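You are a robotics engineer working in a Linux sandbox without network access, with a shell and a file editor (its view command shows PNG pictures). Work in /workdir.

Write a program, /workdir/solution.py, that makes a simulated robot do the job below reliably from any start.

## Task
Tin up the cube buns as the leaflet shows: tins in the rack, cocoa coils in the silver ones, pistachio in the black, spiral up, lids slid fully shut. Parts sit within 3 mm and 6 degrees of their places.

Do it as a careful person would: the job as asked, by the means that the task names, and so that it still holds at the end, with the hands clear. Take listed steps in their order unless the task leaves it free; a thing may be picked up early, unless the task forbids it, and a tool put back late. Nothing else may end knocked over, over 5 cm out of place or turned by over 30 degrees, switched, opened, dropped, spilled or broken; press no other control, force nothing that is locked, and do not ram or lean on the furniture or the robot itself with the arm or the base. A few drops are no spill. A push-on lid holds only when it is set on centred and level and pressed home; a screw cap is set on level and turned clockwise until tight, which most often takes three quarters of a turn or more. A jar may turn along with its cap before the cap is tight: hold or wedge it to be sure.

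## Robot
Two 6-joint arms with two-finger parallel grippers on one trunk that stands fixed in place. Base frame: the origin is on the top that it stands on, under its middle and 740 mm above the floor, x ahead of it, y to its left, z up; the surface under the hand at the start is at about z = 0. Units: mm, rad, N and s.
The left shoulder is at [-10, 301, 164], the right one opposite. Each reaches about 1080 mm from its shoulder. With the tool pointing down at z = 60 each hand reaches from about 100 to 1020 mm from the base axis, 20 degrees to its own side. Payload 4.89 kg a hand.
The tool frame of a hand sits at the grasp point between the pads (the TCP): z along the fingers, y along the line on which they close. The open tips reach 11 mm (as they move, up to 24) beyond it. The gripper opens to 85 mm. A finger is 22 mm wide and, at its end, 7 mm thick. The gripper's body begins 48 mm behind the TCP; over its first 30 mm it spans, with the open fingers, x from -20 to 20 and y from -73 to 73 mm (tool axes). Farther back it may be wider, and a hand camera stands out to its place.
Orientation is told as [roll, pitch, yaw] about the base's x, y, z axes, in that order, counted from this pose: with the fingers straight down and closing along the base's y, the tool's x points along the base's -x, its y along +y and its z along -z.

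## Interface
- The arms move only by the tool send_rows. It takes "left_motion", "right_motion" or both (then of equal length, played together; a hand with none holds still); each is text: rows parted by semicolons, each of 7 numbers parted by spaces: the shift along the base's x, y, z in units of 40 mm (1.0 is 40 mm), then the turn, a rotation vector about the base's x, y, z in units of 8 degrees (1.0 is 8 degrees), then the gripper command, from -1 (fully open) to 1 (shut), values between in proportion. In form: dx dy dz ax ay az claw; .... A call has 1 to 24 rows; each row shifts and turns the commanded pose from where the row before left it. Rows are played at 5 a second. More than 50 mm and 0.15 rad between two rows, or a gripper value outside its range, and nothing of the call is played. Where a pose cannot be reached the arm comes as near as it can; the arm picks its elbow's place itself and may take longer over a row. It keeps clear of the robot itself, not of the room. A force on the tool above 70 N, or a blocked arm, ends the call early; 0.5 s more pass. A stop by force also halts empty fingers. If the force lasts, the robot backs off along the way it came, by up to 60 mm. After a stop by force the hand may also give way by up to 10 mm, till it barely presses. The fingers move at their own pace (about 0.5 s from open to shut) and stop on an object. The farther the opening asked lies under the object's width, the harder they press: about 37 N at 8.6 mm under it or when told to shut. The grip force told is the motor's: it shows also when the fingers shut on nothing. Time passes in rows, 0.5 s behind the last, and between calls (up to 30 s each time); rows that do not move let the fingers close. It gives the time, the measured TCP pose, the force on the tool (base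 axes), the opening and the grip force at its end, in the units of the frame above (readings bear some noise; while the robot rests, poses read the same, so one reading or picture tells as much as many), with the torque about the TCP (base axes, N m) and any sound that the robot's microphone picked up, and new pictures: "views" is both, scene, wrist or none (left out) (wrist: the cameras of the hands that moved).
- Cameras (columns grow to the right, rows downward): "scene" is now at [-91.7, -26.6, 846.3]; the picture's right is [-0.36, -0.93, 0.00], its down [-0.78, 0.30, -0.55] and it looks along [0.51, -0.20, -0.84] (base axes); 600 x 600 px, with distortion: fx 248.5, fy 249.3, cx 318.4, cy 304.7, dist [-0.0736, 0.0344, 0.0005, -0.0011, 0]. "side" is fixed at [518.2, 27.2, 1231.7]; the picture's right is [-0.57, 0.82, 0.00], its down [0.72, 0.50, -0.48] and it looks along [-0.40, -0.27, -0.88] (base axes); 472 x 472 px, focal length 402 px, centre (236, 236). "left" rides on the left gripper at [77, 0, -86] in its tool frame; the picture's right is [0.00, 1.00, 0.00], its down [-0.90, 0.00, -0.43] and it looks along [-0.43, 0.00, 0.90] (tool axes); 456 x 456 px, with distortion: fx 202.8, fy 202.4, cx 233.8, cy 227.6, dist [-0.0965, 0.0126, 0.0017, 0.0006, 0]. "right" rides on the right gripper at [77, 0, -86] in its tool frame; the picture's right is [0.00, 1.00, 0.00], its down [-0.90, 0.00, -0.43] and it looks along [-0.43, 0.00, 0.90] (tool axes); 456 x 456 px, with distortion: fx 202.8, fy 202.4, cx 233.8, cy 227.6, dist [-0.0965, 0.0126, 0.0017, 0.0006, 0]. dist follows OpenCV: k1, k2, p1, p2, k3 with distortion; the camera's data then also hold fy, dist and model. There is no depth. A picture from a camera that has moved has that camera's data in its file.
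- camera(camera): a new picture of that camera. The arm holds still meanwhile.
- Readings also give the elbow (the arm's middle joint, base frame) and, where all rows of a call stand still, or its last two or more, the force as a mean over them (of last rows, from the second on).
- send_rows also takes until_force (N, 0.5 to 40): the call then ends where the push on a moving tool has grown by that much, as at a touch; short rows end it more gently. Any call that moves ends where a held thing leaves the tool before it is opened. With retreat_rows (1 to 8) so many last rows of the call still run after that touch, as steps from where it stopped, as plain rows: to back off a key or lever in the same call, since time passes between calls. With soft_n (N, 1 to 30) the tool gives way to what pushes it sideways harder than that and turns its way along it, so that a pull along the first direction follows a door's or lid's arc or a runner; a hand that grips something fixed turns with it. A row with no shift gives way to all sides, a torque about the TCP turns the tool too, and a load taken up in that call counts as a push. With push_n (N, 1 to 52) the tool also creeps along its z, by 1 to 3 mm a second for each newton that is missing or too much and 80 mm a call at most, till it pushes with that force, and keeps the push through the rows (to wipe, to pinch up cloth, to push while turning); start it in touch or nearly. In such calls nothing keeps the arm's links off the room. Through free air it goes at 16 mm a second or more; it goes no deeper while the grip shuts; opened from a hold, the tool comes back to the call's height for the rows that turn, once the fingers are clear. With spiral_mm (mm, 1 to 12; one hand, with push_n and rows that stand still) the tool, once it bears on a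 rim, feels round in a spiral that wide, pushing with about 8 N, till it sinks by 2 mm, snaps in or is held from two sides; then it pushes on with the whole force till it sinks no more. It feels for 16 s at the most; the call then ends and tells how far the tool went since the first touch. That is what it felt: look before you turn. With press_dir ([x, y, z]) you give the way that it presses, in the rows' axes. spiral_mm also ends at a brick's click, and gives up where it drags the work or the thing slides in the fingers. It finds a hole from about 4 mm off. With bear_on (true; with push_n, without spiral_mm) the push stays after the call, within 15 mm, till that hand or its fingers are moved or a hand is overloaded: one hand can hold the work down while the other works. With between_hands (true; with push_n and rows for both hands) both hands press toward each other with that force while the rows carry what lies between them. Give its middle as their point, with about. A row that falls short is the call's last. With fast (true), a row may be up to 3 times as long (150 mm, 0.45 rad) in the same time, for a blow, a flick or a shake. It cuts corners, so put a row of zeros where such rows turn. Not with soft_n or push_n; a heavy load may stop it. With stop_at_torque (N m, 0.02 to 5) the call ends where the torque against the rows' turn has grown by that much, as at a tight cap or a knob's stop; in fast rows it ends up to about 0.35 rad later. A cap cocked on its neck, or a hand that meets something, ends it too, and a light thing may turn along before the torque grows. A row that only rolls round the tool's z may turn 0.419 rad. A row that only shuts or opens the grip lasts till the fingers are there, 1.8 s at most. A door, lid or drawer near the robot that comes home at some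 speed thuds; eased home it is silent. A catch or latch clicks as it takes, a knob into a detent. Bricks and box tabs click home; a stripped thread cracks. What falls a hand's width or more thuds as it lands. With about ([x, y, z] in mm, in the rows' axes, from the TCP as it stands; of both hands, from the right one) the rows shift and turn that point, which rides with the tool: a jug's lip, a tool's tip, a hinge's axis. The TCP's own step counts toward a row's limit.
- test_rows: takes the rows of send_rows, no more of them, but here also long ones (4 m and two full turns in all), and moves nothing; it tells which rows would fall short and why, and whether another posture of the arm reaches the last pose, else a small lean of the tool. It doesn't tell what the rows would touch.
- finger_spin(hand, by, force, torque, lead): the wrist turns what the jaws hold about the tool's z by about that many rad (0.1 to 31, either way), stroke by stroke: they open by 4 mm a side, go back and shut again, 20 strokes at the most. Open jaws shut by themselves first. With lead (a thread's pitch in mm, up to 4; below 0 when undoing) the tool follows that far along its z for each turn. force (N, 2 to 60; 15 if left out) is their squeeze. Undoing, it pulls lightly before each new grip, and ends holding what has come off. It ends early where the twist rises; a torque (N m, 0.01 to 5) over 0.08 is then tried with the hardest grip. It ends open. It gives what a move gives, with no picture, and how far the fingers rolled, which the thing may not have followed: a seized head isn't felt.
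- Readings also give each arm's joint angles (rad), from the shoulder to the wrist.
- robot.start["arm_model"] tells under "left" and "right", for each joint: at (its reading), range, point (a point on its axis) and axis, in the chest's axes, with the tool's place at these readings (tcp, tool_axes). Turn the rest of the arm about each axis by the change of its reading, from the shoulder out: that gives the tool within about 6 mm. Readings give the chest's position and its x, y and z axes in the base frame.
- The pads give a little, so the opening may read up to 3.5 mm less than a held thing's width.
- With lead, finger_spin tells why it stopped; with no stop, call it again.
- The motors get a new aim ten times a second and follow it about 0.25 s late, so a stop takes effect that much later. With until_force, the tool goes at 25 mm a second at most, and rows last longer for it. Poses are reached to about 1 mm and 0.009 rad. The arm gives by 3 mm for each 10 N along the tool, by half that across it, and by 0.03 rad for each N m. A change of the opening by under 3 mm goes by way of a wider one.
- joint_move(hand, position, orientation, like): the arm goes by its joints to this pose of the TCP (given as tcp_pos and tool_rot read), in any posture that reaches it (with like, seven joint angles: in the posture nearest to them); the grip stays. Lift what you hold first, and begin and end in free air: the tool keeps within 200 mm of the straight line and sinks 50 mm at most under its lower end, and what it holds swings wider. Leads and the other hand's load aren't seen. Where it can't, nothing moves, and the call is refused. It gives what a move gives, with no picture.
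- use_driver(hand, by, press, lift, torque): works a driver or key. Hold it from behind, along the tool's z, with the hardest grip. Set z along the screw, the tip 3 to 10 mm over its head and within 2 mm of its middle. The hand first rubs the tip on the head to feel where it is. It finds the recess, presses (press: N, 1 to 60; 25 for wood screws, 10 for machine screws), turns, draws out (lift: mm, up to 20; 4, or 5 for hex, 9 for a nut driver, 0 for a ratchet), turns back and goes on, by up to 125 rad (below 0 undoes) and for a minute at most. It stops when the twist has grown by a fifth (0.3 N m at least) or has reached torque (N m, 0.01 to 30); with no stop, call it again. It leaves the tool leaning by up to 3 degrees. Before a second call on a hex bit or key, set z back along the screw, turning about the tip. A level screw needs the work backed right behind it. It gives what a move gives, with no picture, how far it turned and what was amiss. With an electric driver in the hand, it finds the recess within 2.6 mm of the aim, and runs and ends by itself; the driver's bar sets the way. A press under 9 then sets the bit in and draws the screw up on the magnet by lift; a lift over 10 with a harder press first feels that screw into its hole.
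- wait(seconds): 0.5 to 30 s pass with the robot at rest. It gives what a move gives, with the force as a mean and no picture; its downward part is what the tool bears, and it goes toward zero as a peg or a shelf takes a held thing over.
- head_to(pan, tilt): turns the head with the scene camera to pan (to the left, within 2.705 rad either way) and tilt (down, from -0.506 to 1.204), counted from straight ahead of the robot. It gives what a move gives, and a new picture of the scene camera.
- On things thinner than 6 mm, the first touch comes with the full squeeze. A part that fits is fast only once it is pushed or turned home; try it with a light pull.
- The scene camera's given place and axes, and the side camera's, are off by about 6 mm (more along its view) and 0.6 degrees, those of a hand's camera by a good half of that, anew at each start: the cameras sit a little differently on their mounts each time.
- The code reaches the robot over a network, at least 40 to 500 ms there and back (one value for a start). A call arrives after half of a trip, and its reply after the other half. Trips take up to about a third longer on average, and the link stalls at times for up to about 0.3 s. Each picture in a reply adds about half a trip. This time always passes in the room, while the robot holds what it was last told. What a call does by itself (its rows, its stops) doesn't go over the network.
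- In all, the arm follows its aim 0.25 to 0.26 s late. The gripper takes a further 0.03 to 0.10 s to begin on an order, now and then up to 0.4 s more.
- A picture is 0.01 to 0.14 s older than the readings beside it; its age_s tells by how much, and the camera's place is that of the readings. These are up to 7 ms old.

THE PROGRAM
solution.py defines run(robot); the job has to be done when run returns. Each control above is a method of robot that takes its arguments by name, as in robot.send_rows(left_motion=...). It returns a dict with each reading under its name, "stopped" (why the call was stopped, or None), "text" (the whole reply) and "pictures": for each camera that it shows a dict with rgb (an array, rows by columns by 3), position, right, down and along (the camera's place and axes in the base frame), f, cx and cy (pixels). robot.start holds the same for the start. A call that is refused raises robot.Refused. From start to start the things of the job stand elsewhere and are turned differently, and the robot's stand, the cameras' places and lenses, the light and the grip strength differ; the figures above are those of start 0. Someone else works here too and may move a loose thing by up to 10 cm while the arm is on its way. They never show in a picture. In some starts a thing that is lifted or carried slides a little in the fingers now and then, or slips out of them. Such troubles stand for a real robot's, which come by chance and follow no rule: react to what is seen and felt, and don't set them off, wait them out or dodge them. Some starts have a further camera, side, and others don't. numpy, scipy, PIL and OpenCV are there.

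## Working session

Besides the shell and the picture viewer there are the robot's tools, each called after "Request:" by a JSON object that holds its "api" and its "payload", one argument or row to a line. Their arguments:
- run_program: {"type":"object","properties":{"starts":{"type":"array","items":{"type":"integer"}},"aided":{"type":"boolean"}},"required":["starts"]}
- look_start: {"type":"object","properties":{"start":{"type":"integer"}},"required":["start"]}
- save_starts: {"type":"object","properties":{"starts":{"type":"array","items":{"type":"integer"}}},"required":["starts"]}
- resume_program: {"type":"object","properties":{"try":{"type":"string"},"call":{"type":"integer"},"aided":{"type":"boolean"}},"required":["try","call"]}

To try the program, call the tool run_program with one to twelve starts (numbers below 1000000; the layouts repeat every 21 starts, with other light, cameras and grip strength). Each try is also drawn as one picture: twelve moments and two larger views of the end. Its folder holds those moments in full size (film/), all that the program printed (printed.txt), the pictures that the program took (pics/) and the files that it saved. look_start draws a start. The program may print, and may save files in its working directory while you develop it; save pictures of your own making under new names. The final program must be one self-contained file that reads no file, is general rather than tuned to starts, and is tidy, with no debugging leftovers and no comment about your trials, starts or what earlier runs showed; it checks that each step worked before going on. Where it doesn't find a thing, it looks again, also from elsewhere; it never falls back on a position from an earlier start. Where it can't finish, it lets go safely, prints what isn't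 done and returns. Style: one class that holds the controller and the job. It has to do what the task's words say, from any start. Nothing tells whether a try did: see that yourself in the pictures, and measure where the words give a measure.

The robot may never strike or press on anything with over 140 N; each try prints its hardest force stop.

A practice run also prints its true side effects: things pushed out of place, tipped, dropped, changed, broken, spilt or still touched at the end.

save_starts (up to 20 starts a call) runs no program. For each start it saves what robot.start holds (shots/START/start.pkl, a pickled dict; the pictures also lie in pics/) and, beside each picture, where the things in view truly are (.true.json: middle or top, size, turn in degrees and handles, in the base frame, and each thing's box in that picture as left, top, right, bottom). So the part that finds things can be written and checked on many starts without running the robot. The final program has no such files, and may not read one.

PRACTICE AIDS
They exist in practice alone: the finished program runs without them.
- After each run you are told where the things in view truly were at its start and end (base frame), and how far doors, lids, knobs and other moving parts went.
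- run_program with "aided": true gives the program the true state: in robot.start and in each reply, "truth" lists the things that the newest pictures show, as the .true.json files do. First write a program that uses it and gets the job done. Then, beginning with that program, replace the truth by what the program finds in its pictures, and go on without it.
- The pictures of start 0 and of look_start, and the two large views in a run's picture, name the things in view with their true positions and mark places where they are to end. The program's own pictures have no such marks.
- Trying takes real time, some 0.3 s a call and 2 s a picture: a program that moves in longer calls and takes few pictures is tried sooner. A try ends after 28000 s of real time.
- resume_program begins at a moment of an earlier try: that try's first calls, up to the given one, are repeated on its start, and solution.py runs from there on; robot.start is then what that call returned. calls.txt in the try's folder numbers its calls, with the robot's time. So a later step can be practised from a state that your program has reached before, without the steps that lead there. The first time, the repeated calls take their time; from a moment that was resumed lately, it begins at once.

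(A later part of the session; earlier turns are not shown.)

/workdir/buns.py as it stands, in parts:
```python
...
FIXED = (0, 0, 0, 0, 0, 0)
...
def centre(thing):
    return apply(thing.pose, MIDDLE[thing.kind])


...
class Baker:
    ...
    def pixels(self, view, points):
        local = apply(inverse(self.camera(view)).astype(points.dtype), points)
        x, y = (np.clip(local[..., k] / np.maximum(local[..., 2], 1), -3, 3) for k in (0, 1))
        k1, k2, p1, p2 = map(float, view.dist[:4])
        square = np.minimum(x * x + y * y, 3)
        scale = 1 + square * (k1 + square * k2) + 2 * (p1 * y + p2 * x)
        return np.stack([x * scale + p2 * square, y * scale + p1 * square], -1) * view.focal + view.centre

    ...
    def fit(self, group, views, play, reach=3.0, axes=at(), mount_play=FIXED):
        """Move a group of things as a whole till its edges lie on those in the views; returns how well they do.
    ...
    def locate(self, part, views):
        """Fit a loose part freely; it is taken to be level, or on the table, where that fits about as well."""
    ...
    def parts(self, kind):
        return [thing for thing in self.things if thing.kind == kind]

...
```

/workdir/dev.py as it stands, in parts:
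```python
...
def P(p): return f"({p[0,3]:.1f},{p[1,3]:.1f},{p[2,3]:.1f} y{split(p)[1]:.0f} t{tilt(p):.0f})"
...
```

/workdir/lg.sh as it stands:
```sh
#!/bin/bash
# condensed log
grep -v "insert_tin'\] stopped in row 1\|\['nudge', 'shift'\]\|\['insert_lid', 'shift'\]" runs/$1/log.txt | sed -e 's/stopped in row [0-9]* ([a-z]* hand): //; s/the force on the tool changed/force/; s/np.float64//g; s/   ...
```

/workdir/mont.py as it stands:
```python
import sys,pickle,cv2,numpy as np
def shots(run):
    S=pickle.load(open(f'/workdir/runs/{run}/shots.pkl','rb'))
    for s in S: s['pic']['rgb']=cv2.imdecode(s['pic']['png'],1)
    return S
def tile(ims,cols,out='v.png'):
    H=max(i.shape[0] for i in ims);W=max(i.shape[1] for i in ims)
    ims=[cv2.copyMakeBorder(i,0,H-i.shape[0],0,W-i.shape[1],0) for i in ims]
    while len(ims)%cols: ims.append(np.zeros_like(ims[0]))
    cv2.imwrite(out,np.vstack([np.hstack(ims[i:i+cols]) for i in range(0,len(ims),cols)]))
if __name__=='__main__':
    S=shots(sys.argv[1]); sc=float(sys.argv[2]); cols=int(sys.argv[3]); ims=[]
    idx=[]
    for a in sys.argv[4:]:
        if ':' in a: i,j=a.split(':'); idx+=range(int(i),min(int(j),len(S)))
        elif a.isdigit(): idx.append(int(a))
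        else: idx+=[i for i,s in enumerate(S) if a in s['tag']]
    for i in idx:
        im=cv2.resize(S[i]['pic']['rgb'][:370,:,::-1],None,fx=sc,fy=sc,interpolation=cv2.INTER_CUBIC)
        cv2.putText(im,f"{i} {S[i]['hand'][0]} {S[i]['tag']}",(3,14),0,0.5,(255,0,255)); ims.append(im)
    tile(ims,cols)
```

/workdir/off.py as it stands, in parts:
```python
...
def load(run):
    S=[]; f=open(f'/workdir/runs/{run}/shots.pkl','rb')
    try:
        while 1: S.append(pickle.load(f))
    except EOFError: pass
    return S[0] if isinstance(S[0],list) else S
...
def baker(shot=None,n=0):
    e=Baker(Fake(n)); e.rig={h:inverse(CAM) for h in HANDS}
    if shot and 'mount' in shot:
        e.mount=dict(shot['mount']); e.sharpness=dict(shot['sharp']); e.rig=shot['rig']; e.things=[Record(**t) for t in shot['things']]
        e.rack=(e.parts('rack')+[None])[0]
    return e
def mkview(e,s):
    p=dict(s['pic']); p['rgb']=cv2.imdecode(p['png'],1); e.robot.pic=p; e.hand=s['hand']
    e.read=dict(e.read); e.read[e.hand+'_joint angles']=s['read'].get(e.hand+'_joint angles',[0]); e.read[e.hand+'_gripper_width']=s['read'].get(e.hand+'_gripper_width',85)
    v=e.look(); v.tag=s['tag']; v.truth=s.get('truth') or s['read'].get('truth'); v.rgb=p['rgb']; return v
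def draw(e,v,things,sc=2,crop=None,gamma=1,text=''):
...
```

Request:
{"api": "run_program", "payload": {
  "starts": [85,140,141,142,143,162,163,164,165,166],
  "aided": true
}}

```text
start 85: the program ran to its end; ended at 1356 s after 895 calls; force stops 0; side effects: none; picture: runs/029_start85/film.png
truly, at the start (base frame, mm): tin rack middle [252.0, 50.0, 15.0], turned -90.0 degrees; cube tin middle [131.0, 154.0, 28.0], turned 92.0 degrees; cocoa dough coil middle [375.0, -58.0, 22.0], turned 90.0 degrees; sliding lid middle [128.0, -60.0, 13.0], turned 123.0 degrees; cube tin middle [286.0, 429.0, 28.0], turned 168.0 degrees; pistachio dough coil middle [461.0, -14.0, 14.0], turned 81.0 degrees; sliding lid middle [272.0, -328.0, 13.0], turned -64.0 degrees; cube tin middle [394.0, 263.0, 28.0], turned 161.0 degrees; cocoa dough coil middle [431.0, 119.0, 18.0], turned -77.0 degrees; sliding lid middle [141.0, -235.0, 13.0], turned 45.0 degrees; cube tin middle [425.0, 360.0, 28.0], turned -31.0 degrees; pistachio dough coil middle [394.0, 10.0, 22.0], turned 7.0 degrees; sliding lid middle [473.0, -284.0, 13.0], turned -113.0 degrees; pastry board middle [375.0, -23.0, 4.0], turned -90.0 degrees; leaflet middle [614.0, 49.0, 133.0], turned -93.0 degrees
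truly, at the end (base frame, mm): tin rack middle [252.0, 51.0, 15.0], turned -90.0 degrees; cube tin middle [262.0, 183.0, 31.0], turned 90.0 degrees; cocoa dough coil middle [317.0, -88.0, 18.0], turned -170.0 degrees; sliding lid middle [263.0, -80.0, 67.0], turned -90.0 degrees; cube tin middle [262.0, -80.0, 31.0], turned -90.0 degrees; pistachio dough coil middle [262.0, -81.0, 21.0], turned 106.0 degrees; sliding lid middle [263.0, 96.0, 67.0], turned -90.0 degrees; cube tin middle [495.0, 225.0, 30.0], turned -177.0 degrees; sliding lid middle [-2.0, -257.0, 5.0], turned 170.0 degrees; cube tin middle [262.0, 96.0, 31.0], turned 90.0 degrees; pistachio dough coil middle [264.0, 96.0, 21.0], turned 2.0 degrees; sliding lid middle [263.0, 183.0, 67.0], turned -90.0 degrees; pastry board middle [375.0, -23.0, 4.0], turned -90.0 degrees; leaflet middle [614.0, 49.0, 133.0], turned -94.0 degrees
Trouble with a tin: the held thing left the tool
Trouble with a coil: the fingers did not close on the part
Trouble with a coil: the held thing left the tool
Trouble with a lid: the fingers did not close on the part
Trouble with a lid: the held thing left the tool
Trouble with a lid: the held thing left the tool
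Not in place: tin 3, coil 3, lid 3

start 140: the program ran to its end; ended at 1237 s after 778 calls; force stops 0; side effects: none; picture: runs/029_start140/film.png
truly, at the start (base frame, mm): tin rack middle [212.0, -91.0, 15.0], turned -90.0 degrees; cube tin middle [40.0, 99.0, 28.0], turned -160.0 degrees; cocoa dough coil middle [163.0, 199.0, 14.0], turned 150.0 degrees; sliding lid middle [334.0, -329.0, 13.0], turned 112.0 degrees; cube tin middle [66.0, 273.0, 28.0], turned -125.0 degrees; pistachio dough coil middle [-1.0, -245.0, 14.0], turned -125.0 degrees; sliding lid middle [215.0, -390.0, 13.0], turned -91.0 degrees; cube tin middle [369.0, 268.0, 28.0], turned -153.0 degrees; cocoa dough coil middle [306.0, 34.0, 22.0], turned -23.0 degrees; sliding lid middle [97.0, -189.0, 13.0], turned 154.0 degrees; cube tin middle [94.0, -75.0, 28.0], turned 84.0 degrees; pistachio dough coil middle [400.0, -94.0, 14.0], turned -16.0 degrees; sliding lid middle [325.0, -510.0, 13.0], turned -98.0 degrees; leaflet middle [542.0, -159.0, 133.0], turned -90.0 degrees; pastry board middle [326.0, -100.0, 4.0], turned -90.0 degrees
truly, at the end (base frame, mm): tin rack middle [212.0, -91.0, 15.0], turned -90.0 degrees; cube tin middle [223.0, 41.0, 31.0], turned -90.0 degrees; cocoa dough coil middle [163.0, 199.0, 14.0], turned 150.0 degrees; sliding lid middle [223.0, -46.0, 67.0], turned -91.0 degrees; cube tin middle [221.0, -223.0, 31.0], turned 90.0 degrees; pistachio dough coil middle [222.0, -223.0, 21.0], turned 179.0 degrees; sliding lid middle [215.0, -390.0, 13.0], turned -91.0 degrees; cube tin middle [286.0, 168.0, 28.0], turned -110.0 degrees; cocoa dough coil middle [222.0, 40.0, 21.0], turned 37.0 degrees; sliding lid middle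 [224.0, 41.0, 67.0], turned -90.0 degrees; cube tin middle [222.0, -46.0, 31.0], turned 90.0 degrees; pistachio dough coil middle [222.0, -47.0, 21.0], turned -63.0 degrees; sliding lid middle [222.0, -223.0, 67.0], turned -90.0 degrees; pastry board middle [325.0, -100.0, 4.0], turned -90.0 degrees; leaflet middle [542.0, -159.0, 133.0], turned -90.0 degrees
Trouble with a tin: the held thing left the tool
Trouble with a coil: the held thing left the tool
Not in place: tin 3, coil 3, lid 3

start 141: the program ran to its end; ended at 860 s after 731 calls; force stops 0; side effects: none; picture: runs/029_start141/film.png
truly, at the start (base frame, mm): tin rack middle [252.0, 50.0, 15.0], turned -90.0 degrees; cube tin middle [60.0, 270.0, 28.0], turned 169.0 degrees; cocoa dough coil middle [349.0, -79.0, 22.0], turned -9.0 degrees; sliding lid middle [226.0, -195.0, 13.0], turned -12.0 degrees; cube tin middle [205.0, 361.0, 28.0], turned 50.0 degrees; pistachio dough coil middle [445.0, 0.0, 18.0], turned -152.0 degrees; sliding lid middle [224.0, -312.0, 13.0], turned 6.0 degrees; cube tin middle [358.0, 407.0, 28.0], turned -3.0 degrees; cocoa dough coil middle [414.0, 201.0, 19.0], turned 162.0 degrees; sliding lid middle [369.0, -293.0, 13.0], turned 116.0 degrees; cube tin middle [426.0, 294.0, 28.0], turned -37.0 degrees; pistachio dough coil middle [329.0, 279.0, 14.0], turned -146.0 degrees; sliding lid middle [421.0, -170.0, 13.0], turned -24.0 degrees; leaflet middle [609.0, 40.0, 133.0], turned -95.0 degrees; pastry board middle [393.0, 43.0, 4.0], turned -97.0 degrees
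truly, at the end (base frame, mm): tin rack middle [253.0, 50.0, 15.0], turned -90.0 degrees; cube tin middle [263.0, 5.0, 31.0], turned 90.0 degrees; cocoa dough coil middle [264.0, 5.0, 21.0], turned 85.0 degrees; sliding lid middle [264.0, 181.0, 67.0], turned -90.0 degrees; cube tin middle [263.0, -82.0, 31.0], turned 90.0 degrees; pistachio dough coil middle [263.0, -83.0, 21.0], turned -97.0 degrees; sliding lid middle [264.0, 5.0, 67.0], turned -90.0 degrees; cube tin middle [263.0, 181.0, 31.0], turned 90.0 degrees; cocoa dough coil middle [263.0, 180.0, 21.0], turned 153.0 degrees; sliding lid middle [264.0, -82.0, 67.0], turned -90.0 degrees; cube tin middle [263.0, 94.0, 31.0], turned -90.0 degrees; pistachio dough coil middle [264.0, 95.0, 21.0], turned -148.0 degrees; sliding lid middle [264.0, 94.0, 67.0], turned -90.0 degrees; pastry board middle [393.0, 43.0, 4.0], turned -97.0 degrees; leaflet middle [610.0, 40.0, 133.0], turned -95.0 degrees
Trouble with a tin: the held thing left the tool
Trouble with a coil: the fingers did not close on the part
Trouble with a coil: the held thing left the tool
Trouble with a coil: the held thing left the tool
Trouble with a lid: the held thing left the tool
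Trouble with a lid: the held thing left the tool
All four buns are tinned up.

start 142: the program ran to its end; ended at 776 s after 576 calls; force stops 0; side effects: none; picture: runs/029_start142/film.png
truly, at the start (base frame, mm): tin rack middle [266.0, 43.0, 15.0], turned -88.0 degrees; cube tin middle [224.0, 304.0, 28.0], turned 147.0 degrees; cocoa dough coil middle [475.0, -36.0, 14.0], turned 21.0 degrees; sliding lid middle [212.0, -286.0, 13.0], turned 29.0 degrees; cube tin middle [452.0, 278.0, 28.0], turned 140.0 degrees; pistachio dough coil middle [440.0, -225.0, 14.0], turned -10.0 degrees; sliding lid middle [306.0, -412.0, 13.0], turned -101.0 degrees; cube tin middle [230.0, 420.0, 28.0], turned -166.0 degrees; cocoa dough coil middle [131.0, -18.0, 14.0], turned 158.0 degrees; sliding lid middle [529.0, -203.0, 13.0], turned 107.0 degrees; cube tin middle [361.0, 304.0, 28.0], turned -93.0 degrees; pistachio dough coil middle [131.0, 116.0, 14.0], turned -78.0 degrees; sliding lid middle [353.0, -244.0, 13.0], turned -105.0 degrees; leaflet middle [631.0, 92.0, 133.0], turned -90.0 degrees; pastry board middle [376.0, 50.0, 4.0], turned -90.0 degrees; brownie pack middle [146.0, -685.0, 9.0], turned -4.0 degrees
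truly, at the end (base frame, mm): tin rack middle [267.0, 43.0, 15.0], turned -88.0 degrees; cube tin middle [273.0, 176.0, 31.0], turned -88.0 degrees; cocoa dough coil middle [273.0, 176.0, 21.0], turned 48.0 degrees; sliding lid middle [282.0, -87.0, 67.0], turned -89.0 degrees; cube tin middle [276.0, 88.0, 31.0], turned 92.0 degrees; pistachio dough coil middle [276.0, 88.0, 21.0], turned 50.0 degrees; sliding lid middle [279.0, 0.0, 67.0], turned -88.0 degrees; cube tin middle [278.0, 0.0, 31.0], turned 92.0 degrees; cocoa dough coil middle [278.0, -1.0, 21.0], turned 74.0 degrees; sliding lid middle [276.0, 88.0, 67.0], turned -88.0 degrees; cube tin middle [281.0, -88.0, 31.0], turned -88.0 degrees; pistachio dough coil middle [282.0, -88.0, 21.0], turned -76.0 degrees; sliding lid middle [275.0, 177.0, 67.0], turned -88.0 degrees; pastry board middle [376.0, 50.0, 4.0], turned -90.0 degrees; leaflet middle [631.0, 92.0, 133.0], turned -90.0 degrees
Trouble with a tin: the held thing left the tool
All four buns are tinned up.

start 143: the program ran to its end; ended at 1312 s after 1027 calls; force stops 0; side effects: none; picture: runs/029_start143/film.png
truly, at the start (base frame, mm): tin rack middle [268.0, 22.0, 15.0], turned -90.0 degrees; cube tin middle [121.0, 286.0, 28.0], turned -129.0 degrees; cocoa dough coil middle [138.0, 139.0, 14.0], turned 106.0 degrees; sliding lid middle [82.0, -281.0, 13.0], turned 170.0 degrees; cube tin middle [309.0, 431.0, 28.0], turned -91.0 degrees; pistachio dough coil middle [424.0, -92.0, 22.0], turned -80.0 degrees; sliding lid middle [498.0, -367.0, 13.0], turned -107.0 degrees; cube tin middle [264.0, 336.0, 28.0], turned -44.0 degrees; cocoa dough coil middle [455.0, 187.0, 22.0], turned -127.0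 degrees; sliding lid middle [389.0, -340.0, 13.0], turned -66.0 degrees; cube tin middle [514.0, 295.0, 28.0], turned -153.0 degrees; pistachio dough coil middle [468.0, 102.0, 18.0], turned -50.0 degrees; sliding lid middle [239.0, -237.0, 13.0], turned -19.0 degrees; leaflet middle [616.0, -43.0, 133.0], turned -90.0 degrees; pastry board middle [406.0, 46.0, 4.0], turned -96.0 degrees; brownie pack middle [146.0, -685.0, 9.0], turned -4.0 degrees
truly, at the end (base frame, mm): tin rack middle [271.0, 22.0, 15.0], turned -90.0 degrees; cube tin middle [281.0, -22.0, 31.0], turned -90.0 degrees; cocoa dough coil middle [280.0, 153.0, 21.0], turned 109.0 degrees; sliding lid middle [281.0, 153.0, 67.0], turned -89.0 degrees; cube tin middle [281.0, 66.0, 31.0], turned -90.0 degrees; pistachio dough coil middle [281.0, 67.0, 21.0], turned -46.0 degrees; sliding lid middle [282.0, -110.0, 67.0], turned -90.0 degrees; cube tin middle [280.0, 153.0, 31.0], turned -90.0 degrees; cocoa dough coil middle [281.0, -22.0, 21.0], turned -102.0 degrees; sliding lid middle [282.0, 66.0, 67.0], turned -90.0 degrees; cube tin middle [281.0, -110.0, 31.0], turned 90.0 degrees; pistachio dough coil middle [281.0, -110.0, 21.0], turned -47.0 degrees; sliding lid middle [281.0, -23.0, 67.0], turned -90.0 degrees; pastry board middle [406.0, 46.0, 4.0], turned -96.0 degrees; leaflet middle [616.0, -43.0, 133.0], turned -90.0 degrees; docker handle middle [264.0, 576.0, 12.0], turned -87.0 degrees
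Trouble with a tin: the held thing left the tool
Trouble with a coil: the held thing left the tool
Trouble with a coil: the held thing left the tool
Trouble with a lid: the held thing left the tool
Trouble with a lid: the held thing left the tool
Trouble with a lid: the held thing left the tool
All four buns are tinned up.

start 162: the program ran to its end; ended at 1555 s after 1214 calls; force stops 0; side effects: none; picture: runs/029_start162/film.png
truly, at the start (base frame, mm): tin rack middle [252.0, 50.0, 15.0], turned -90.0 degrees; cocoa dough coil middle [349.0, -79.0, 22.0], turned -9.0 degrees; sliding lid middle [226.0, -195.0, 13.0], turned -12.0 degrees; cube tin middle [205.0, 361.0, 28.0], turned 50.0 degrees; pistachio dough coil middle [445.0, 0.0, 18.0], turned -152.0 degrees; sliding lid middle [224.0, -312.0, 13.0], turned 6.0 degrees; cube tin middle [358.0, 407.0, 28.0], turned -3.0 degrees; cocoa dough coil middle [414.0, 201.0, 19.0], turned 162.0 degrees; sliding lid middle [369.0, -293.0, 13.0], turned 116.0 degrees; cube tin middle [426.0, 294.0, 28.0], turned -37.0 degrees; pistachio dough coil middle [329.0, 279.0, 14.0], turned -146.0 degrees; sliding lid middle [421.0, -170.0, 13.0], turned -24.0 degrees; leaflet middle [609.0, 40.0, 133.0], turned -95.0 degrees; pastry board middle [393.0, 43.0, 4.0], turned -97.0 degrees
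truly, at the end (base frame, mm): tin rack middle [252.0, 50.0, 15.0], turned -90.0 degrees; cube tin middle [262.0, 182.0, 31.0], turned 90.0 degrees; cocoa dough coil middle [349.0, -79.0, 22.0], turned -9.0 degrees; sliding lid middle [226.0, -195.0, 13.0], turned -12.0 degrees; cube tin middle [263.0, -82.0, 31.0], turned 90.0 degrees; pistachio dough coil middle [469.0, 182.0, 21.0], turned 35.0 degrees; sliding lid middle [224.0, -312.0, 13.0], turned 6.0 degrees; cube tin middle [382.0, 444.0, 28.0], turned 68.0 degrees; cocoa dough coil middle [262.0, 182.0, 21.0], turned 130.0 degrees; sliding lid middle [263.0, 182.0, 67.0], turned -90.0 degrees; cube tin middle [262.0, 94.0, 31.0], turned -90.0 degrees; pistachio dough coil middle [263.0, -83.0, 21.0], turned 126.0 degrees; sliding lid middle [263.0, -83.0, 67.0], turned -90.0 degrees; pastry board middle [393.0, 43.0, 4.0], turned -97.0 degrees; leaflet middle [610.0, 40.0, 133.0], turned -95.0 degrees
Trouble with a tin: the held thing left the tool
Trouble with a coil: the held thing left the tool
Trouble with a lid: the fingers did not close on the part
Trouble with a lid: the lid does not slide on
Trouble with a lid: the held thing left the tool
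Not in place: tin 3, coil 2, coil 3, lid 2, lid 3

start 163: the program ran to its end; ended at 2145 s after 1583 calls; force stops 0; side effects: none; picture: runs/029_start163/film.png
truly, at the start (base frame, mm): tin rack middle [266.0, 43.0, 15.0], turned -88.0 degrees; cube tin middle [224.0, 304.0, 28.0], turned 147.0 degrees; cocoa dough coil middle [475.0, -36.0, 14.0], turned 21.0 degrees; sliding lid middle [212.0, -286.0, 13.0], turned 29.0 degrees; cube tin middle [452.0, 278.0, 28.0], turned 140.0 degrees; pistachio dough coil middle [440.0, -225.0, 14.0], turned -10.0 degrees; sliding lid middle [306.0, -412.0, 13.0], turned -101.0 degrees; cube tin middle [230.0, 420.0, 28.0], turned -166.0 degrees; cocoa dough coil middle [131.0, -18.0, 14.0], turned 158.0 degrees; sliding lid middle [529.0, -203.0, 13.0], turned 107.0 degrees; cube tin middle [361.0, 304.0, 28.0], turned -93.0 degrees; pistachio dough coil middle [131.0, 116.0, 14.0], turned -78.0 degrees; sliding lid middle [353.0, -244.0, 13.0], turned -105.0 degrees; leaflet middle [631.0, 92.0, 133.0], turned -90.0 degrees; pastry board middle [376.0, 50.0, 4.0], turned -90.0 degrees; brownie pack middle [146.0, -685.0, 9.0], turned -4.0 degrees
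truly, at the end (base frame, mm): tin rack middle [270.0, 43.0, 15.0], turned -88.0 degrees; cube tin middle [282.0, -2.0, 31.0], turned 91.0 degrees; cocoa dough coil middle [282.0, -1.0, 21.0], turned -52.0 degrees; sliding lid middle [282.0, -89.0, 67.0], turned -88.0 degrees; cube tin middle [284.0, -88.0, 31.0], turned 92.0 degrees; pistachio dough coil middle [284.0, -88.0, 21.0], turned 49.0 degrees; sliding lid middle [279.0, 86.0, 67.0], turned -88.0 degrees; cube tin middle [275.0, 175.0, 31.0], turned 92.0 degrees; cocoa dough coil middle [275.0, 175.0, 21.0], turned 73.0 degrees; sliding lid middle [283.0, -2.0, 67.0], turned -89.0 degrees; cube tin middle [278.0, 86.0, 31.0], turned -88.0 degrees; pistachio dough coil middle [279.0, 86.0, 21.0], turned -48.0 degrees; sliding lid middle [275.0, 176.0, 67.0], turned -86.0 degrees; pastry board middle [377.0, 25.0, 4.0], turned -91.0 degrees; leaflet middle [633.0, 92.0, 133.0], turned -90.0 degrees
the tool changed by as much as was asked; the commanded pose now lies on the row's line, as far along as the tool got
Trouble with a coil: stopped in row 2 (right hand): the force on the tool changed by as much as was asked; the commanded pose now lies on the row's line, as far along as the tool got
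Trouble with a coil: stopped in row 2 (right hand): the force on the tool changed by as much as was asked; the commanded pose now lies on the row's line, as far along as the tool got
Trouble with a coil: stopped in row 2 (right hand): the force on the tool changed by as much as was asked; the commanded pose now lies on the row's line, as far along as the tool got
Trouble with a coil: stopped in row 2 (right hand): the force on the tool changed by as much as was asked; the commanded pose now lies on the row's line, as far along as the tool got
Trouble with a coil: stopped in row 2 (right hand): the force on the tool changed by as much as was asked; the commanded pose now lies on the row's line, as far along as the tool got
Trouble with a coil: stopped in row 2 (right hand): the force on the tool changed by as much as was asked; the commanded pose now lies on the row's line, as far along as the tool got
Trouble with a coil: stopped in row 1 (right hand): the force on the tool changed by as much as was asked; the commanded pose now lies on the row's line, as far along as the tool got
Trouble with a coil: stopped in row 2 (right hand): the force on the tool changed by as much as was asked; the commanded pose now lies on the row's line, as far along as the tool got
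Trouble with a coil: stopped in row 2 (right hand): the force on the tool changed by as much as was asked; the commanded pose now lies on the row's line, as far along as the tool got
Trouble with a coil: stopped in row 2 (right hand): the force on the tool changed by as much as was asked; the commanded pose now lies on the row's line, as far along as the tool got
Trouble with a coil: stopped in row 2 (right hand): the force on the tool changed by as much as was asked; the commanded pose now lies on the row's line, as far along as the tool got
Trouble with a lid: the held thing left the tool
Trouble with a lid: the held thing left the tool
Trouble with a lid: the lid does not slide on
Trouble with a lid: the fingers did not close on the part
Trouble with a lid: the lid does not slide on
Trouble with a lid: the lid does not slide on
Trouble with a lid: the lid does not slide on
All four buns are tinned up.

start 164: the program ran to its end; ended at 1559 s after 963 calls; force stops 0; side effects: none; picture: runs/029_start164/film.png
truly, at the start (base frame, mm): tin rack middle [268.0, 22.0, 15.0], turned -90.0 degrees; cube tin middle [121.0, 286.0, 28.0], turned -129.0 degrees; cocoa dough coil middle [138.0, 139.0, 14.0], turned 106.0 degrees; sliding lid middle [82.0, -281.0, 13.0], turned 170.0 degrees; cube tin middle [309.0, 431.0, 28.0], turned -91.0 degrees; pistachio dough coil middle [424.0, -92.0, 22.0], turned -80.0 degrees; sliding lid middle [498.0, -367.0, 13.0], turned -107.0 degrees; cube tin middle [264.0, 336.0, 28.0], turned -44.0 degrees; cocoa dough coil middle [455.0, 187.0, 22.0], turned -127.0 degrees; sliding lid middle [389.0, -340.0, 13.0], turned -66.0 degrees; cube tin middle [514.0, 295.0, 28.0], turned -153.0 degrees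; pistachio dough coil middle [468.0, 102.0, 18.0], turned -50.0 degrees; sliding lid middle [239.0, -237.0, 13.0], turned -19.0 degrees; leaflet middle [616.0, -43.0, 133.0], turned -90.0 degrees; pastry board middle [406.0, 46.0, 4.0], turned -96.0 degrees; brownie pack middle [146.0, -685.0, 9.0], turned -4.0 degrees
truly, at the end (base frame, mm): tin rack middle [268.0, 23.0, 15.0], turned -90.0 degrees; cube tin middle [278.0, 154.0, 31.0], turned -90.0 degrees; cocoa dough coil middle [278.0, 154.0, 21.0], turned -110.0 degrees; sliding lid middle [278.0, -20.0, 67.0], turned -90.0 degrees; cube tin middle [277.0, -109.0, 31.0], turned 90.0 degrees; pistachio dough coil middle [277.0, 66.0, 21.0], turned -30.0 degrees; sliding lid middle [279.0, 66.0, 67.0], turned -90.0 degrees; cube tin middle [277.0, -21.0, 31.0], turned -90.0 degrees; cocoa dough coil middle [278.0, -22.0, 21.0], turned 5.0 degrees; sliding lid middle [279.0, 155.0, 67.0], turned -90.0 degrees; cube tin middle [278.0, 66.0, 31.0], turned -90.0 degrees; pistachio dough coil middle [276.0, -109.0, 21.0], turned 12.0 degrees; sliding lid middle [278.0, -109.0, 67.0], turned -90.0 degrees; pastry board middle [406.0, 46.0, 4.0], turned -96.0 degrees; leaflet middle [616.0, -43.0, 133.0], turned -90.0 degrees
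Trouble with a tin: the held thing left the tool
Trouble with a coil: the held thing left the tool
Trouble with a coil: the held thing left the tool
Trouble with a lid: the held thing left the tool
Trouble with a lid: the held thing left the tool
All four buns are tinned up.

start 165: the program ran to its end; ended at 755 s after 554 calls; force stops 0; side effects: none; picture: runs/029_start165/film.png
truly, at the start (base frame, mm): tin rack middle [244.0, 130.0, 15.0], turned -91.0 degrees; cube tin middle [69.0, 115.0, 28.0], turned -96.0 degrees; cocoa dough coil middle [425.0, 225.0, 19.0], turned 152.0 degrees; sliding lid middle [185.0, -129.0, 13.0], turned 25.0 degrees; cube tin middle [309.0, 404.0, 28.0], turned 170.0 degrees; pistachio dough coil middle [444.0, -259.0, 14.0], turned 75.0 degrees; sliding lid middle [123.0, -258.0, 13.0], turned -110.0 degrees; cube tin middle [205.0, 452.0, 28.0], turned -51.0 degrees; cocoa dough coil middle [344.0, 156.0, 22.0], turned -18.0 degrees; sliding lid middle [238.0, -261.0, 13.0], turned -105.0 degrees; cube tin middle [501.0, 318.0, 28.0], turned 93.0 degrees; pistachio dough coil middle [420.0, 336.0, 14.0], turned 90.0 degrees; sliding lid middle [436.0, -92.0, 13.0], turned 23.0 degrees; leaflet middle [601.0, 55.0, 133.0], turned -89.0 degrees; pastry board middle [378.0, 119.0, 4.0], turned -88.0 degrees
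truly, at the end (base frame, mm): tin rack middle [244.0, 130.0, 15.0], turned -91.0 degrees; cube tin middle [253.0, 85.0, 31.0], turned -91.0 degrees; cocoa dough coil middle [255.0, 86.0, 21.0], turned -178.0 degrees; sliding lid middle [252.0, -2.0, 67.0], turned -91.0 degrees; cube tin middle [255.0, 175.0, 31.0], turned -91.0 degrees; pistachio dough coil middle [251.0, -2.0, 21.0], turned 135.0 degrees; sliding lid middle [258.0, 261.0, 67.0], turned -91.0 degrees; cube tin middle [257.0, 262.0, 31.0], turned -91.0 degrees; cocoa dough coil middle [257.0, 260.0, 21.0], turned 45.0 degrees; sliding lid middle [254.0, 85.0, 67.0], turned -91.0 degrees; cube tin middle [251.0, -2.0, 31.0], turned 89.0 degrees; pistachio dough coil middle [256.0, 174.0, 21.0], turned 94.0 degrees; sliding lid middle [256.0, 175.0, 67.0], turned -91.0 degrees; docker handle middle [264.0, 626.0, 12.0], turned -87.0 degrees; pastry board middle [378.0, 119.0, 4.0], turned -88.0 degrees; drying board middle [406.0, 615.0, 10.0], turned -90.0 degrees
Trouble with a tin: the held thing left the tool
Trouble with a coil: the held thing left the tool
Trouble with a lid: the held thing left the tool
Trouble with a lid: the held thing left the tool
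All four buns are tinned up.

start 166: the program ran to its end; ended at 1233 s after 935 calls; force stops 0; side effects: none; picture: runs/029_start166/film.png
truly, at the start (base frame, mm): tin rack middle [252.0, -50.0, 15.0], turned -90.0 degrees; cube tin middle [447.0, 145.0, 28.0], turned 42.0 degrees; cocoa dough coil middle [99.0, 11.0, 14.0], turned -138.0 degrees; sliding lid middle [121.0, -102.0, 13.0], turned 65.0 degrees; cube tin middle [273.0, 237.0, 28.0], turned 74.0 degrees; pistachio dough coil middle [469.0, -240.0, 19.0], turned -63.0 degrees; sliding lid middle [308.0, -303.0, 13.0], turned -76.0 degrees; cube tin middle [291.0, 329.0, 28.0], turned -79.0 degrees; cocoa dough coil middle [155.0, 107.0, 14.0], turned -175.0 degrees; sliding lid middle [453.0, -388.0, 13.0], turned -156.0 degrees; cube tin middle [39.0, 135.0, 28.0], turned -54.0 degrees; pistachio dough coil middle [439.0, 271.0, 14.0], turned 115.0 degrees; sliding lid middle [190.0, -317.0, 13.0], turned -19.0 degrees; leaflet middle [624.0, -95.0, 133.0], turned -92.0 degrees; pastry board middle [411.0, -89.0, 4.0], turned -81.0 degrees; brownie pack middle [146.0, -785.0, 9.0], turned -4.0 degrees
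truly, at the end (base frame, mm): tin rack middle [252.0, -50.0, 15.0], turned -90.0 degrees; cube tin middle [262.0, 83.0, 31.0], turned 90.0 degrees; cocoa dough coil middle [261.0, -95.0, 21.0], turned -49.0 degrees; sliding lid middle [263.0, 83.0, 67.0], turned -90.0 degrees; cube tin middle [262.0, -5.0, 31.0], turned 90.0 degrees; sliding lid middle [263.0, -181.0, 67.0], turned -90.0 degrees; cube tin middle [262.0, -94.0, 31.0], turned -90.0 degrees; cocoa dough coil middle [263.0, 83.0, 21.0], turned -104.0 degrees; sliding lid middle [263.0, -94.0, 67.0], turned -90.0 degrees; cube tin middle [262.0, -181.0, 31.0], turned -90.0 degrees; pistachio dough coil middle [261.0, -181.0, 21.0], turned -141.0 degrees; sliding lid middle [263.0, -5.0, 67.0], turned -90.0 degrees; docker handle middle [264.0, 476.0, 12.0], turned -87.0 degrees; pastry board middle [411.0, -89.0, 4.0], turned -81.0 degrees; drying board middle [406.0, 465.0, 10.0], turned -90.0 degrees; docker frame middle [406.0, 472.0, 24.0], turned -180.0 degrees
Trouble with a tin: the fingers did not close on the part
Trouble with a coil: the held thing left the tool
Trouble with a lid: the held thing left the tool
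Trouble with a lid: the held thing left the tool
Trouble with a lid: stopped in row 3 (left hand): the force on the tool changed by as much as was asked; the commanded pose now lies on the row's line, as far along as the tool got
Trouble with a lid: stopped in row 2 (left hand): the force on the tool changed by as much as was asked; the commanded pose now lies on the row's line, as far along as the tool got
All four buns are tinned up.
```

```bash
cd /workdir; for s in 85 140 162; do echo "=== $s"; ./lg.sh 029_start$s 160 | awk '/CHAOS tumble tin/{f=1} f' | grep -v "discover tin \[\]\|hold q\|stop \[\|verify" | awk '/PLAN coil/{exit} 1' | head -34; done
```

```text
=== 85
167 #30 CHAOS tumble tin -47 [0 1 0]
167 #30 BACK OUT holding False the held thing left the tool
170 #30 SEEK tin [395.1 263.7 156.3]
182 #34 discover tin ['(530.5,226.4,58.2 y-177 t122) s0 q0.66 l-0.2 ERR[11.8 0. 13.2] tilt86'] 
182 #34 truth [([286.0, 429.0, 28.0], 0), ([495.0, 225.0, 30.0], 86), ([425.0, 360.0, 28.0], 0)]
182 #34 PLAN tin (131.6,154.3,0.0 y92 t0) -> 0 right lean 0/0 w 56 cost 23 
218 #36 inspect 0.97 0.90 (131.4,153.9,0.0 y92 t0) [-0.2 -0.4 0. ] ERR[ 0.4 -0.1 0. ] tilt0
241 #39 PLAN tin (424.9,361.0,0.0 y149 t0) -> 1 right lean 0/0 w 56 cost 23 
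249 #41 inspect 0.90 0.90 (424.9,361.0,0.0 y149 t0) [0. 0. 0.] ERR[-0.1 1. -0. ] tilt0
275 #44 PLAN tin (285.6,429.6,0.0 y168 t0) -> 3 right lean 0/0 w 56 cost 46 
282 #46 inspect 0.94 0.87 (285.6,429.8,1.4 y168 t0) [0. 0.1 1.4] ERR[-0.4 0.8 1.4] tilt0
307 #49 PLAN tin (530.5,226.4,58.2 y-177 t122) -> (118.2,161.0,17.1 y-27 t32) right lean 47/43 w 56 cost 83 
316 #51 INSPECT FAILED 0.37 0.37 (530.5,227.1,56.9 y179 t122) [ 0. 0.7 -1.3] ERR[11.7 1. 12.1] tilt86
316 #51 SEEK tin [506.7 226. 42.1]
330 #55 discover tin ['(523.3,226.8,32.1 y-177 t94) s0 q0.70 l-0.6 ERR[0.4 0.7 0.4] tilt86'] 
330 #55 truth [([495.0, 225.0, 30.0], 86)]
330 #55 PLAN tin (523.3,226.8,32.1 y-177 t94) -> (421.5,354.6,8.4 y63 t15) right lean 41/38 w 56 cost 65 
349 #58 INSPECT FAILED 0.46 0.46 (523.7,226.2,27.8 y-177 t94) [ 0.4 -0.6 -4.3] ERR[ 0.8 -0.2 -4. ] tilt86
349 #58 SEEK tin [495.8 224.8 26. ]
432 #69 truth [([495.0, 225.0, 30.0], 86)]
432 #69 NO PLAN tin
432 #69 SEEK tin [252.2 50.9 12. ]
542 #87 truth [([262.0, 183.0, 31.0], 0), ([261.0, -81.0, 31.0], 0), ([262.0, 95.0, 31.0], 0)]
542 #87 NO PLAN tin
542 #87 SEEK tin [252.2 50.9 12. ]
650 #105 truth [([262.0, 183.0, 31.0], 0), ([261.0, -81.0, 31.0], 0), ([262.0, 95.0, 31.0], 0)]
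650 #105 NO PLAN tin
650 #105 SEEK tin [252.2 50.9 12. ]
757 #123 truth [([262.0, 183.0, 31.0], 0), ([261.0, -81.0, 31.0], 0), ([262.0, 95.0, 31.0], 0)]
=== 140
173 #30 CHAOS tumble tin -74 [0 1 0]
173 #30 BACK OUT holding False the held thing left the tool
176 #30 SEEK tin [369.7 268.8 157. ]
241 #41 discover tin ['(296.0,197.5,31.9 y-17 t94) s0 q0.65 l-0.2 ERR[1.3 2.9 1.9] tilt90'] 
241 #41 truth [([286.0, 168.0, 28.0], 90)]
241 #41 PLAN tin (93.9,-75.5,0.0 y84 t0) -> 1 right lean 0/0 w 56 cost 25 
256 #43 inspect 0.91 0.93 (93.4,-75.1,0.0 y84 t0) [-0.5 0.5 0. ] ERR[-0.6 -0.1 0. ] tilt0
279 #46 PLAN tin (40.7,99.0,0.0 y20 t0) -> 0 right lean 30/30 w 56 cost 65 
286 #48 inspect 1.06 1.09 (41.1,99.2,0.0 y20 t0) [0.3 0.2 0. ] ERR[1.1 0.2 0. ] tilt0
312 #51 PLAN tin (66.4,273.4,0.0 y55 t0) -> 3 right lean 15/15 w 56 cost 91 
318 #53 inspect 0.89 0.80 (66.0,273.2,0.0 y55 t0) [-0.4 -0.2 0. ] ERR[-0. 0.2 -0. ] tilt0
349 #56 PLAN tin (296.0,197.5,31.9 y-17 t94) -> (362.2,266.9,7.3 y103 t15) right lean 34/45 w 60 cost 109 
360 #59 INSPECT FAILED 0.52 0.52 (295.5,194.0,27.5 y-19 t89) [-0.5 -3.5 -4.4] ERR[ 0.3 -0.4 0.2] tilt90
360 #59 SEEK tin [286.3 167.6 28.2]
372 #63 discover tin ['(276.2,141.2,28.9 y159 t88) s0 q0.64 l-0.4 ERR[-0.1 -0.6 1.9] tilt90'] 
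372 #63 truth [([222.0, 41.0, 31.0], 0), ([286.0, 168.0, 28.0], 90)]
372 #63 PLAN tin (276.2,141.2,28.9 y159 t88) -> (370.5,261.2,7.4 y-171 t15) right lean 28/45 w 60 cost 93 
387 #66 INSPECT FAILED 0.50 0.50 (276.4,141.5,28.4 y159 t88) [ 0.2 0.4 -0.5] ERR[-0.1 -0.1 1.3] tilt90
387 #66 SEEK tin [285.9 167.9 29.3]
493 #84 truth [([222.0, 41.0, 31.0], 0), ([286.0, 168.0, 28.0], 90)]
493 #84 NO PLAN tin
493 #84 SEEK tin [211.4 -91.3 12. ]
511 #88 discover tin ['(329.5,-34.8,52.0 y-91 t111) s0 q0.65 l-0.1 ERR[83.4 12.1 10.8] tilt0'] 
511 #88 truth [([222.0, 41.0, 31.0], 0), ([219.0, -224.0, 31.0], 0), ([220.0, -47.0, 31.0], 0)]
511 #88 PLAN tin (329.5,-34.8,52.0 y-91 t111) -> (232.2,290.0,7.4 y-91 t15) left lean 36/60 w 60 cost 145 
547 #91 INSPECT FAILED 0.34 0.34 (329.1,-30.1,53.5 y-91 t109) [-0.4 4.7 1.5] ERR[82.6 16.7 13.5] tilt0
547 #91 SEEK tin [302.6 -30.3 44.5]
650 #109 truth [([222.0, 41.0, 31.0], 0), ([286.0, 168.0, 28.0], 90), ([220.0, -47.0, 31.0], 0)]
650 #109 NO PLAN tin
650 #109 SEEK tin [211.4 -91.3 12. ]
666 #113 discover tin ['(328.6,-77.1,53.2 y179 t112) s0 q0.67 l0.1 ERR[ 82.6 -30.2 11.8] tilt0'] 
666 #113 truth [([222.0, 41.0, 31.0], 0), ([219.0, -224.0, 31.0], 0), ([220.0, -47.0, 31.0], 0)]
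666 #113 PLAN tin (328.6,-77.1,53.2 y179 t112) -> (258.6,176.3,8.4 y-121 t15) right lean 37/60 w 56 cost 86 
700 #116 INSPECT FAILED 0.23 0.23 (332.6,-70.9,48.0 y179 t111) [ 4. 6.2 -5.2] ERR[ 86.5 -23.6 7. ] tilt0
=== 162
181 #35 CHAOS tumble tin -46 [0 1 0]
181 #35 BACK OUT holding False the held thing left the tool
183 #35 SEEK tin [357.6 407.3 156.6]
195 #39 discover tin ['(376.5,531.6,25.5 y1 t62) s0 q0.67 l0.3 ERR[19.1 88.6 10.9] tilt90'] 
195 #39 truth [([205.0, 361.0, 28.0], 0), ([382.0, 444.0, 28.0], 90)]
195 #39 PLAN tin (204.4,361.2,0.0 y50 t0) -> 3 right lean 0/0 w 2 cost 113 
233 #41 inspect 0.89 0.84 (204.4,361.2,0.0 y50 t0) [ 0. -0.1 0. ] ERR[-0.6 0.2 0. ] tilt0
255 #44 PLAN tin (60.5,269.5,0.0 y170 t0) -> 0 right lean 0/0 w 2 cost 117 
260 #46 inspect 1.08 1.03 (60.4,269.6,0.0 y170 t0) [-0.1 0.2 0. ] ERR[ 0.4 -0.4 -0. ] tilt0
300 #49 PLAN tin (376.5,531.6,25.5 y1 t62) -> (419.0,293.2,8.4 y1 t15) left lean 24/23 w 56 cost 67 
307 #52 INSPECT FAILED 0.48 0.48 (374.0,535.6,23.9 y-4 t64) [-2.5 4. -1.6] ERR[17. 93. 8.4] tilt90
307 #52 SEEK tin [399. 537. 36.4]
319 #56 discover tin ['(357.2,456.7,29.7 y73 t88) s0 q0.69 l-0.3 ERR[1.3 2.4 2.6] tilt90'] 
319 #56 truth [([382.0, 444.0, 28.0], 90)]
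319 #56 PLAN tin (357.2,456.7,29.7 y73 t88) -> (425.2,300.7,7.9 y13 t15) left lean 28/45 w 60 cost 101 
344 #59 INSPECT FAILED 0.51 0.51 (357.5,456.7,28.8 y72 t88) [ 0.2 -0. -0.8] ERR[1.5 2.2 1.7] tilt90
344 #59 SEEK tin [383.5 446.2 29.7]
398 #70 discover tin ['(408.9,432.3,29.4 y160 t90) s0 q0.64 l-0.1 ERR[ 0.6 -1.9 1.2] tilt90'] 
398 #70 truth [([382.0, 444.0, 28.0], 90)]
398 #70 PLAN tin (408.9,432.3,29.4 y160 t90) -> (385.1,410.7,32.5 y-170 t90) left lean 1/1 w 56 cost 93 
414 #73 INSPECT FAILED 0.51 0.51 (409.4,431.1,27.4 y162 t92) [ 0.5 -1.2 -2. ] ERR[ 1.5 -2.2 -1.7] tilt90
414 #73 SEEK tin [383.5 441.8 26.3]
424 #77 discover tin ['(378.3,552.0,24.9 y95 t87) s0 q0.66 l0.4 ERR[ 24.2 109.3 -1.6] tilt90'] 
424 #77 truth [([382.0, 444.0, 28.0], 90)]
424 #77 PLAN tin (378.3,552.0,24.9 y95 t87) -> (112.8,154.7,7.6 y95 t15) left lean 27/45 w 60 cost 97 
435 #80 INSPECT FAILED 0.54 0.54 (377.4,550.8,10.1 y90 t91) [ -0.8 -1.3 -14.8] ERR[ 23.4 107.3 -18.4] tilt90
435 #80 SEEK tin [405.4 551.3 9.6]
520 #98 truth [([382.0, 444.0, 28.0], 90)]
520 #98 NO PLAN tin
520 #98 SEEK tin [251.8 49. 12. ]
615 #116 truth [([261.0, 181.0, 31.0], 0), ([261.0, -82.0, 31.0], 0), ([262.0, 94.0, 31.0], 0)]
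615 #116 NO PLAN tin
615 #116 SEEK tin [251.8 49. 12. ]
715 #134 truth [([261.0, 181.0, 31.0], 0), ([261.0, -82.0, 31.0], 0), ([262.0, 94.0, 31.0], 0)]
```

```bash
cd /workdir; cat > t50.py <<'E'
from off import *
ims=[]
for run,n0,idx in (('029_start85',58,(55,56,57)),('029_start140',66,(63,64,65)),('029_start162',59,(56,57,58))):
    S=load(run); e=baker(S[idx[0]]); p=[t for t in e.parts('tin') if t.slot is None][0]
    V=[mkview(e,S[i]) for i in idx]; q=e.locate(p,V); print(run,P(p.pose),q,e.sharpness,[round(e.fit([p],[v],FIXED,1),2) for v in V])
    for v in V: ims+=[draw(e,v,[p],2.1,70)]
    for v in V: im=draw(e,v,[p],2.1,70); c=e.pixels(v,centre(p)); o=np.clip(c-70,0,456-140).astype(int); ims+=[cv2.resize(v.rgb[o[1]:o[1]+140,o[0]:o[0]+140,::-1],None,fx=2.1,fy=2.1,interpolation=cv2.INTER_CUBIC)]
tile(ims,6)
E
python t50.py
```

```text
029_start85 (523.7,226.2,27.8 y-177 t94) 0.4563474736702907 {'left': np.float64(0.6632723069549511), 'right': np.float64(0.6464354459685682)} [np.float64(0.36), np.float64(0.5), np.float64(0.44)]
029_start140 (276.4,141.5,28.4 y159 t88) 0.4995375540233801 {'left': np.float64(0.6057452598050217), 'right': np.float64(0.6117278682406442)} [np.float64(0.42), np.float64(0.54), np.float64(0.41)]
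029_start162 (357.5,456.7,28.8 y72 t88) 0.5144768569384003 {'left': np.float64(0.6259121306357784), 'right': np.float64(0.6307149959111208)} [np.float64(0.45), np.float64(0.54), np.float64(0.42)]
```

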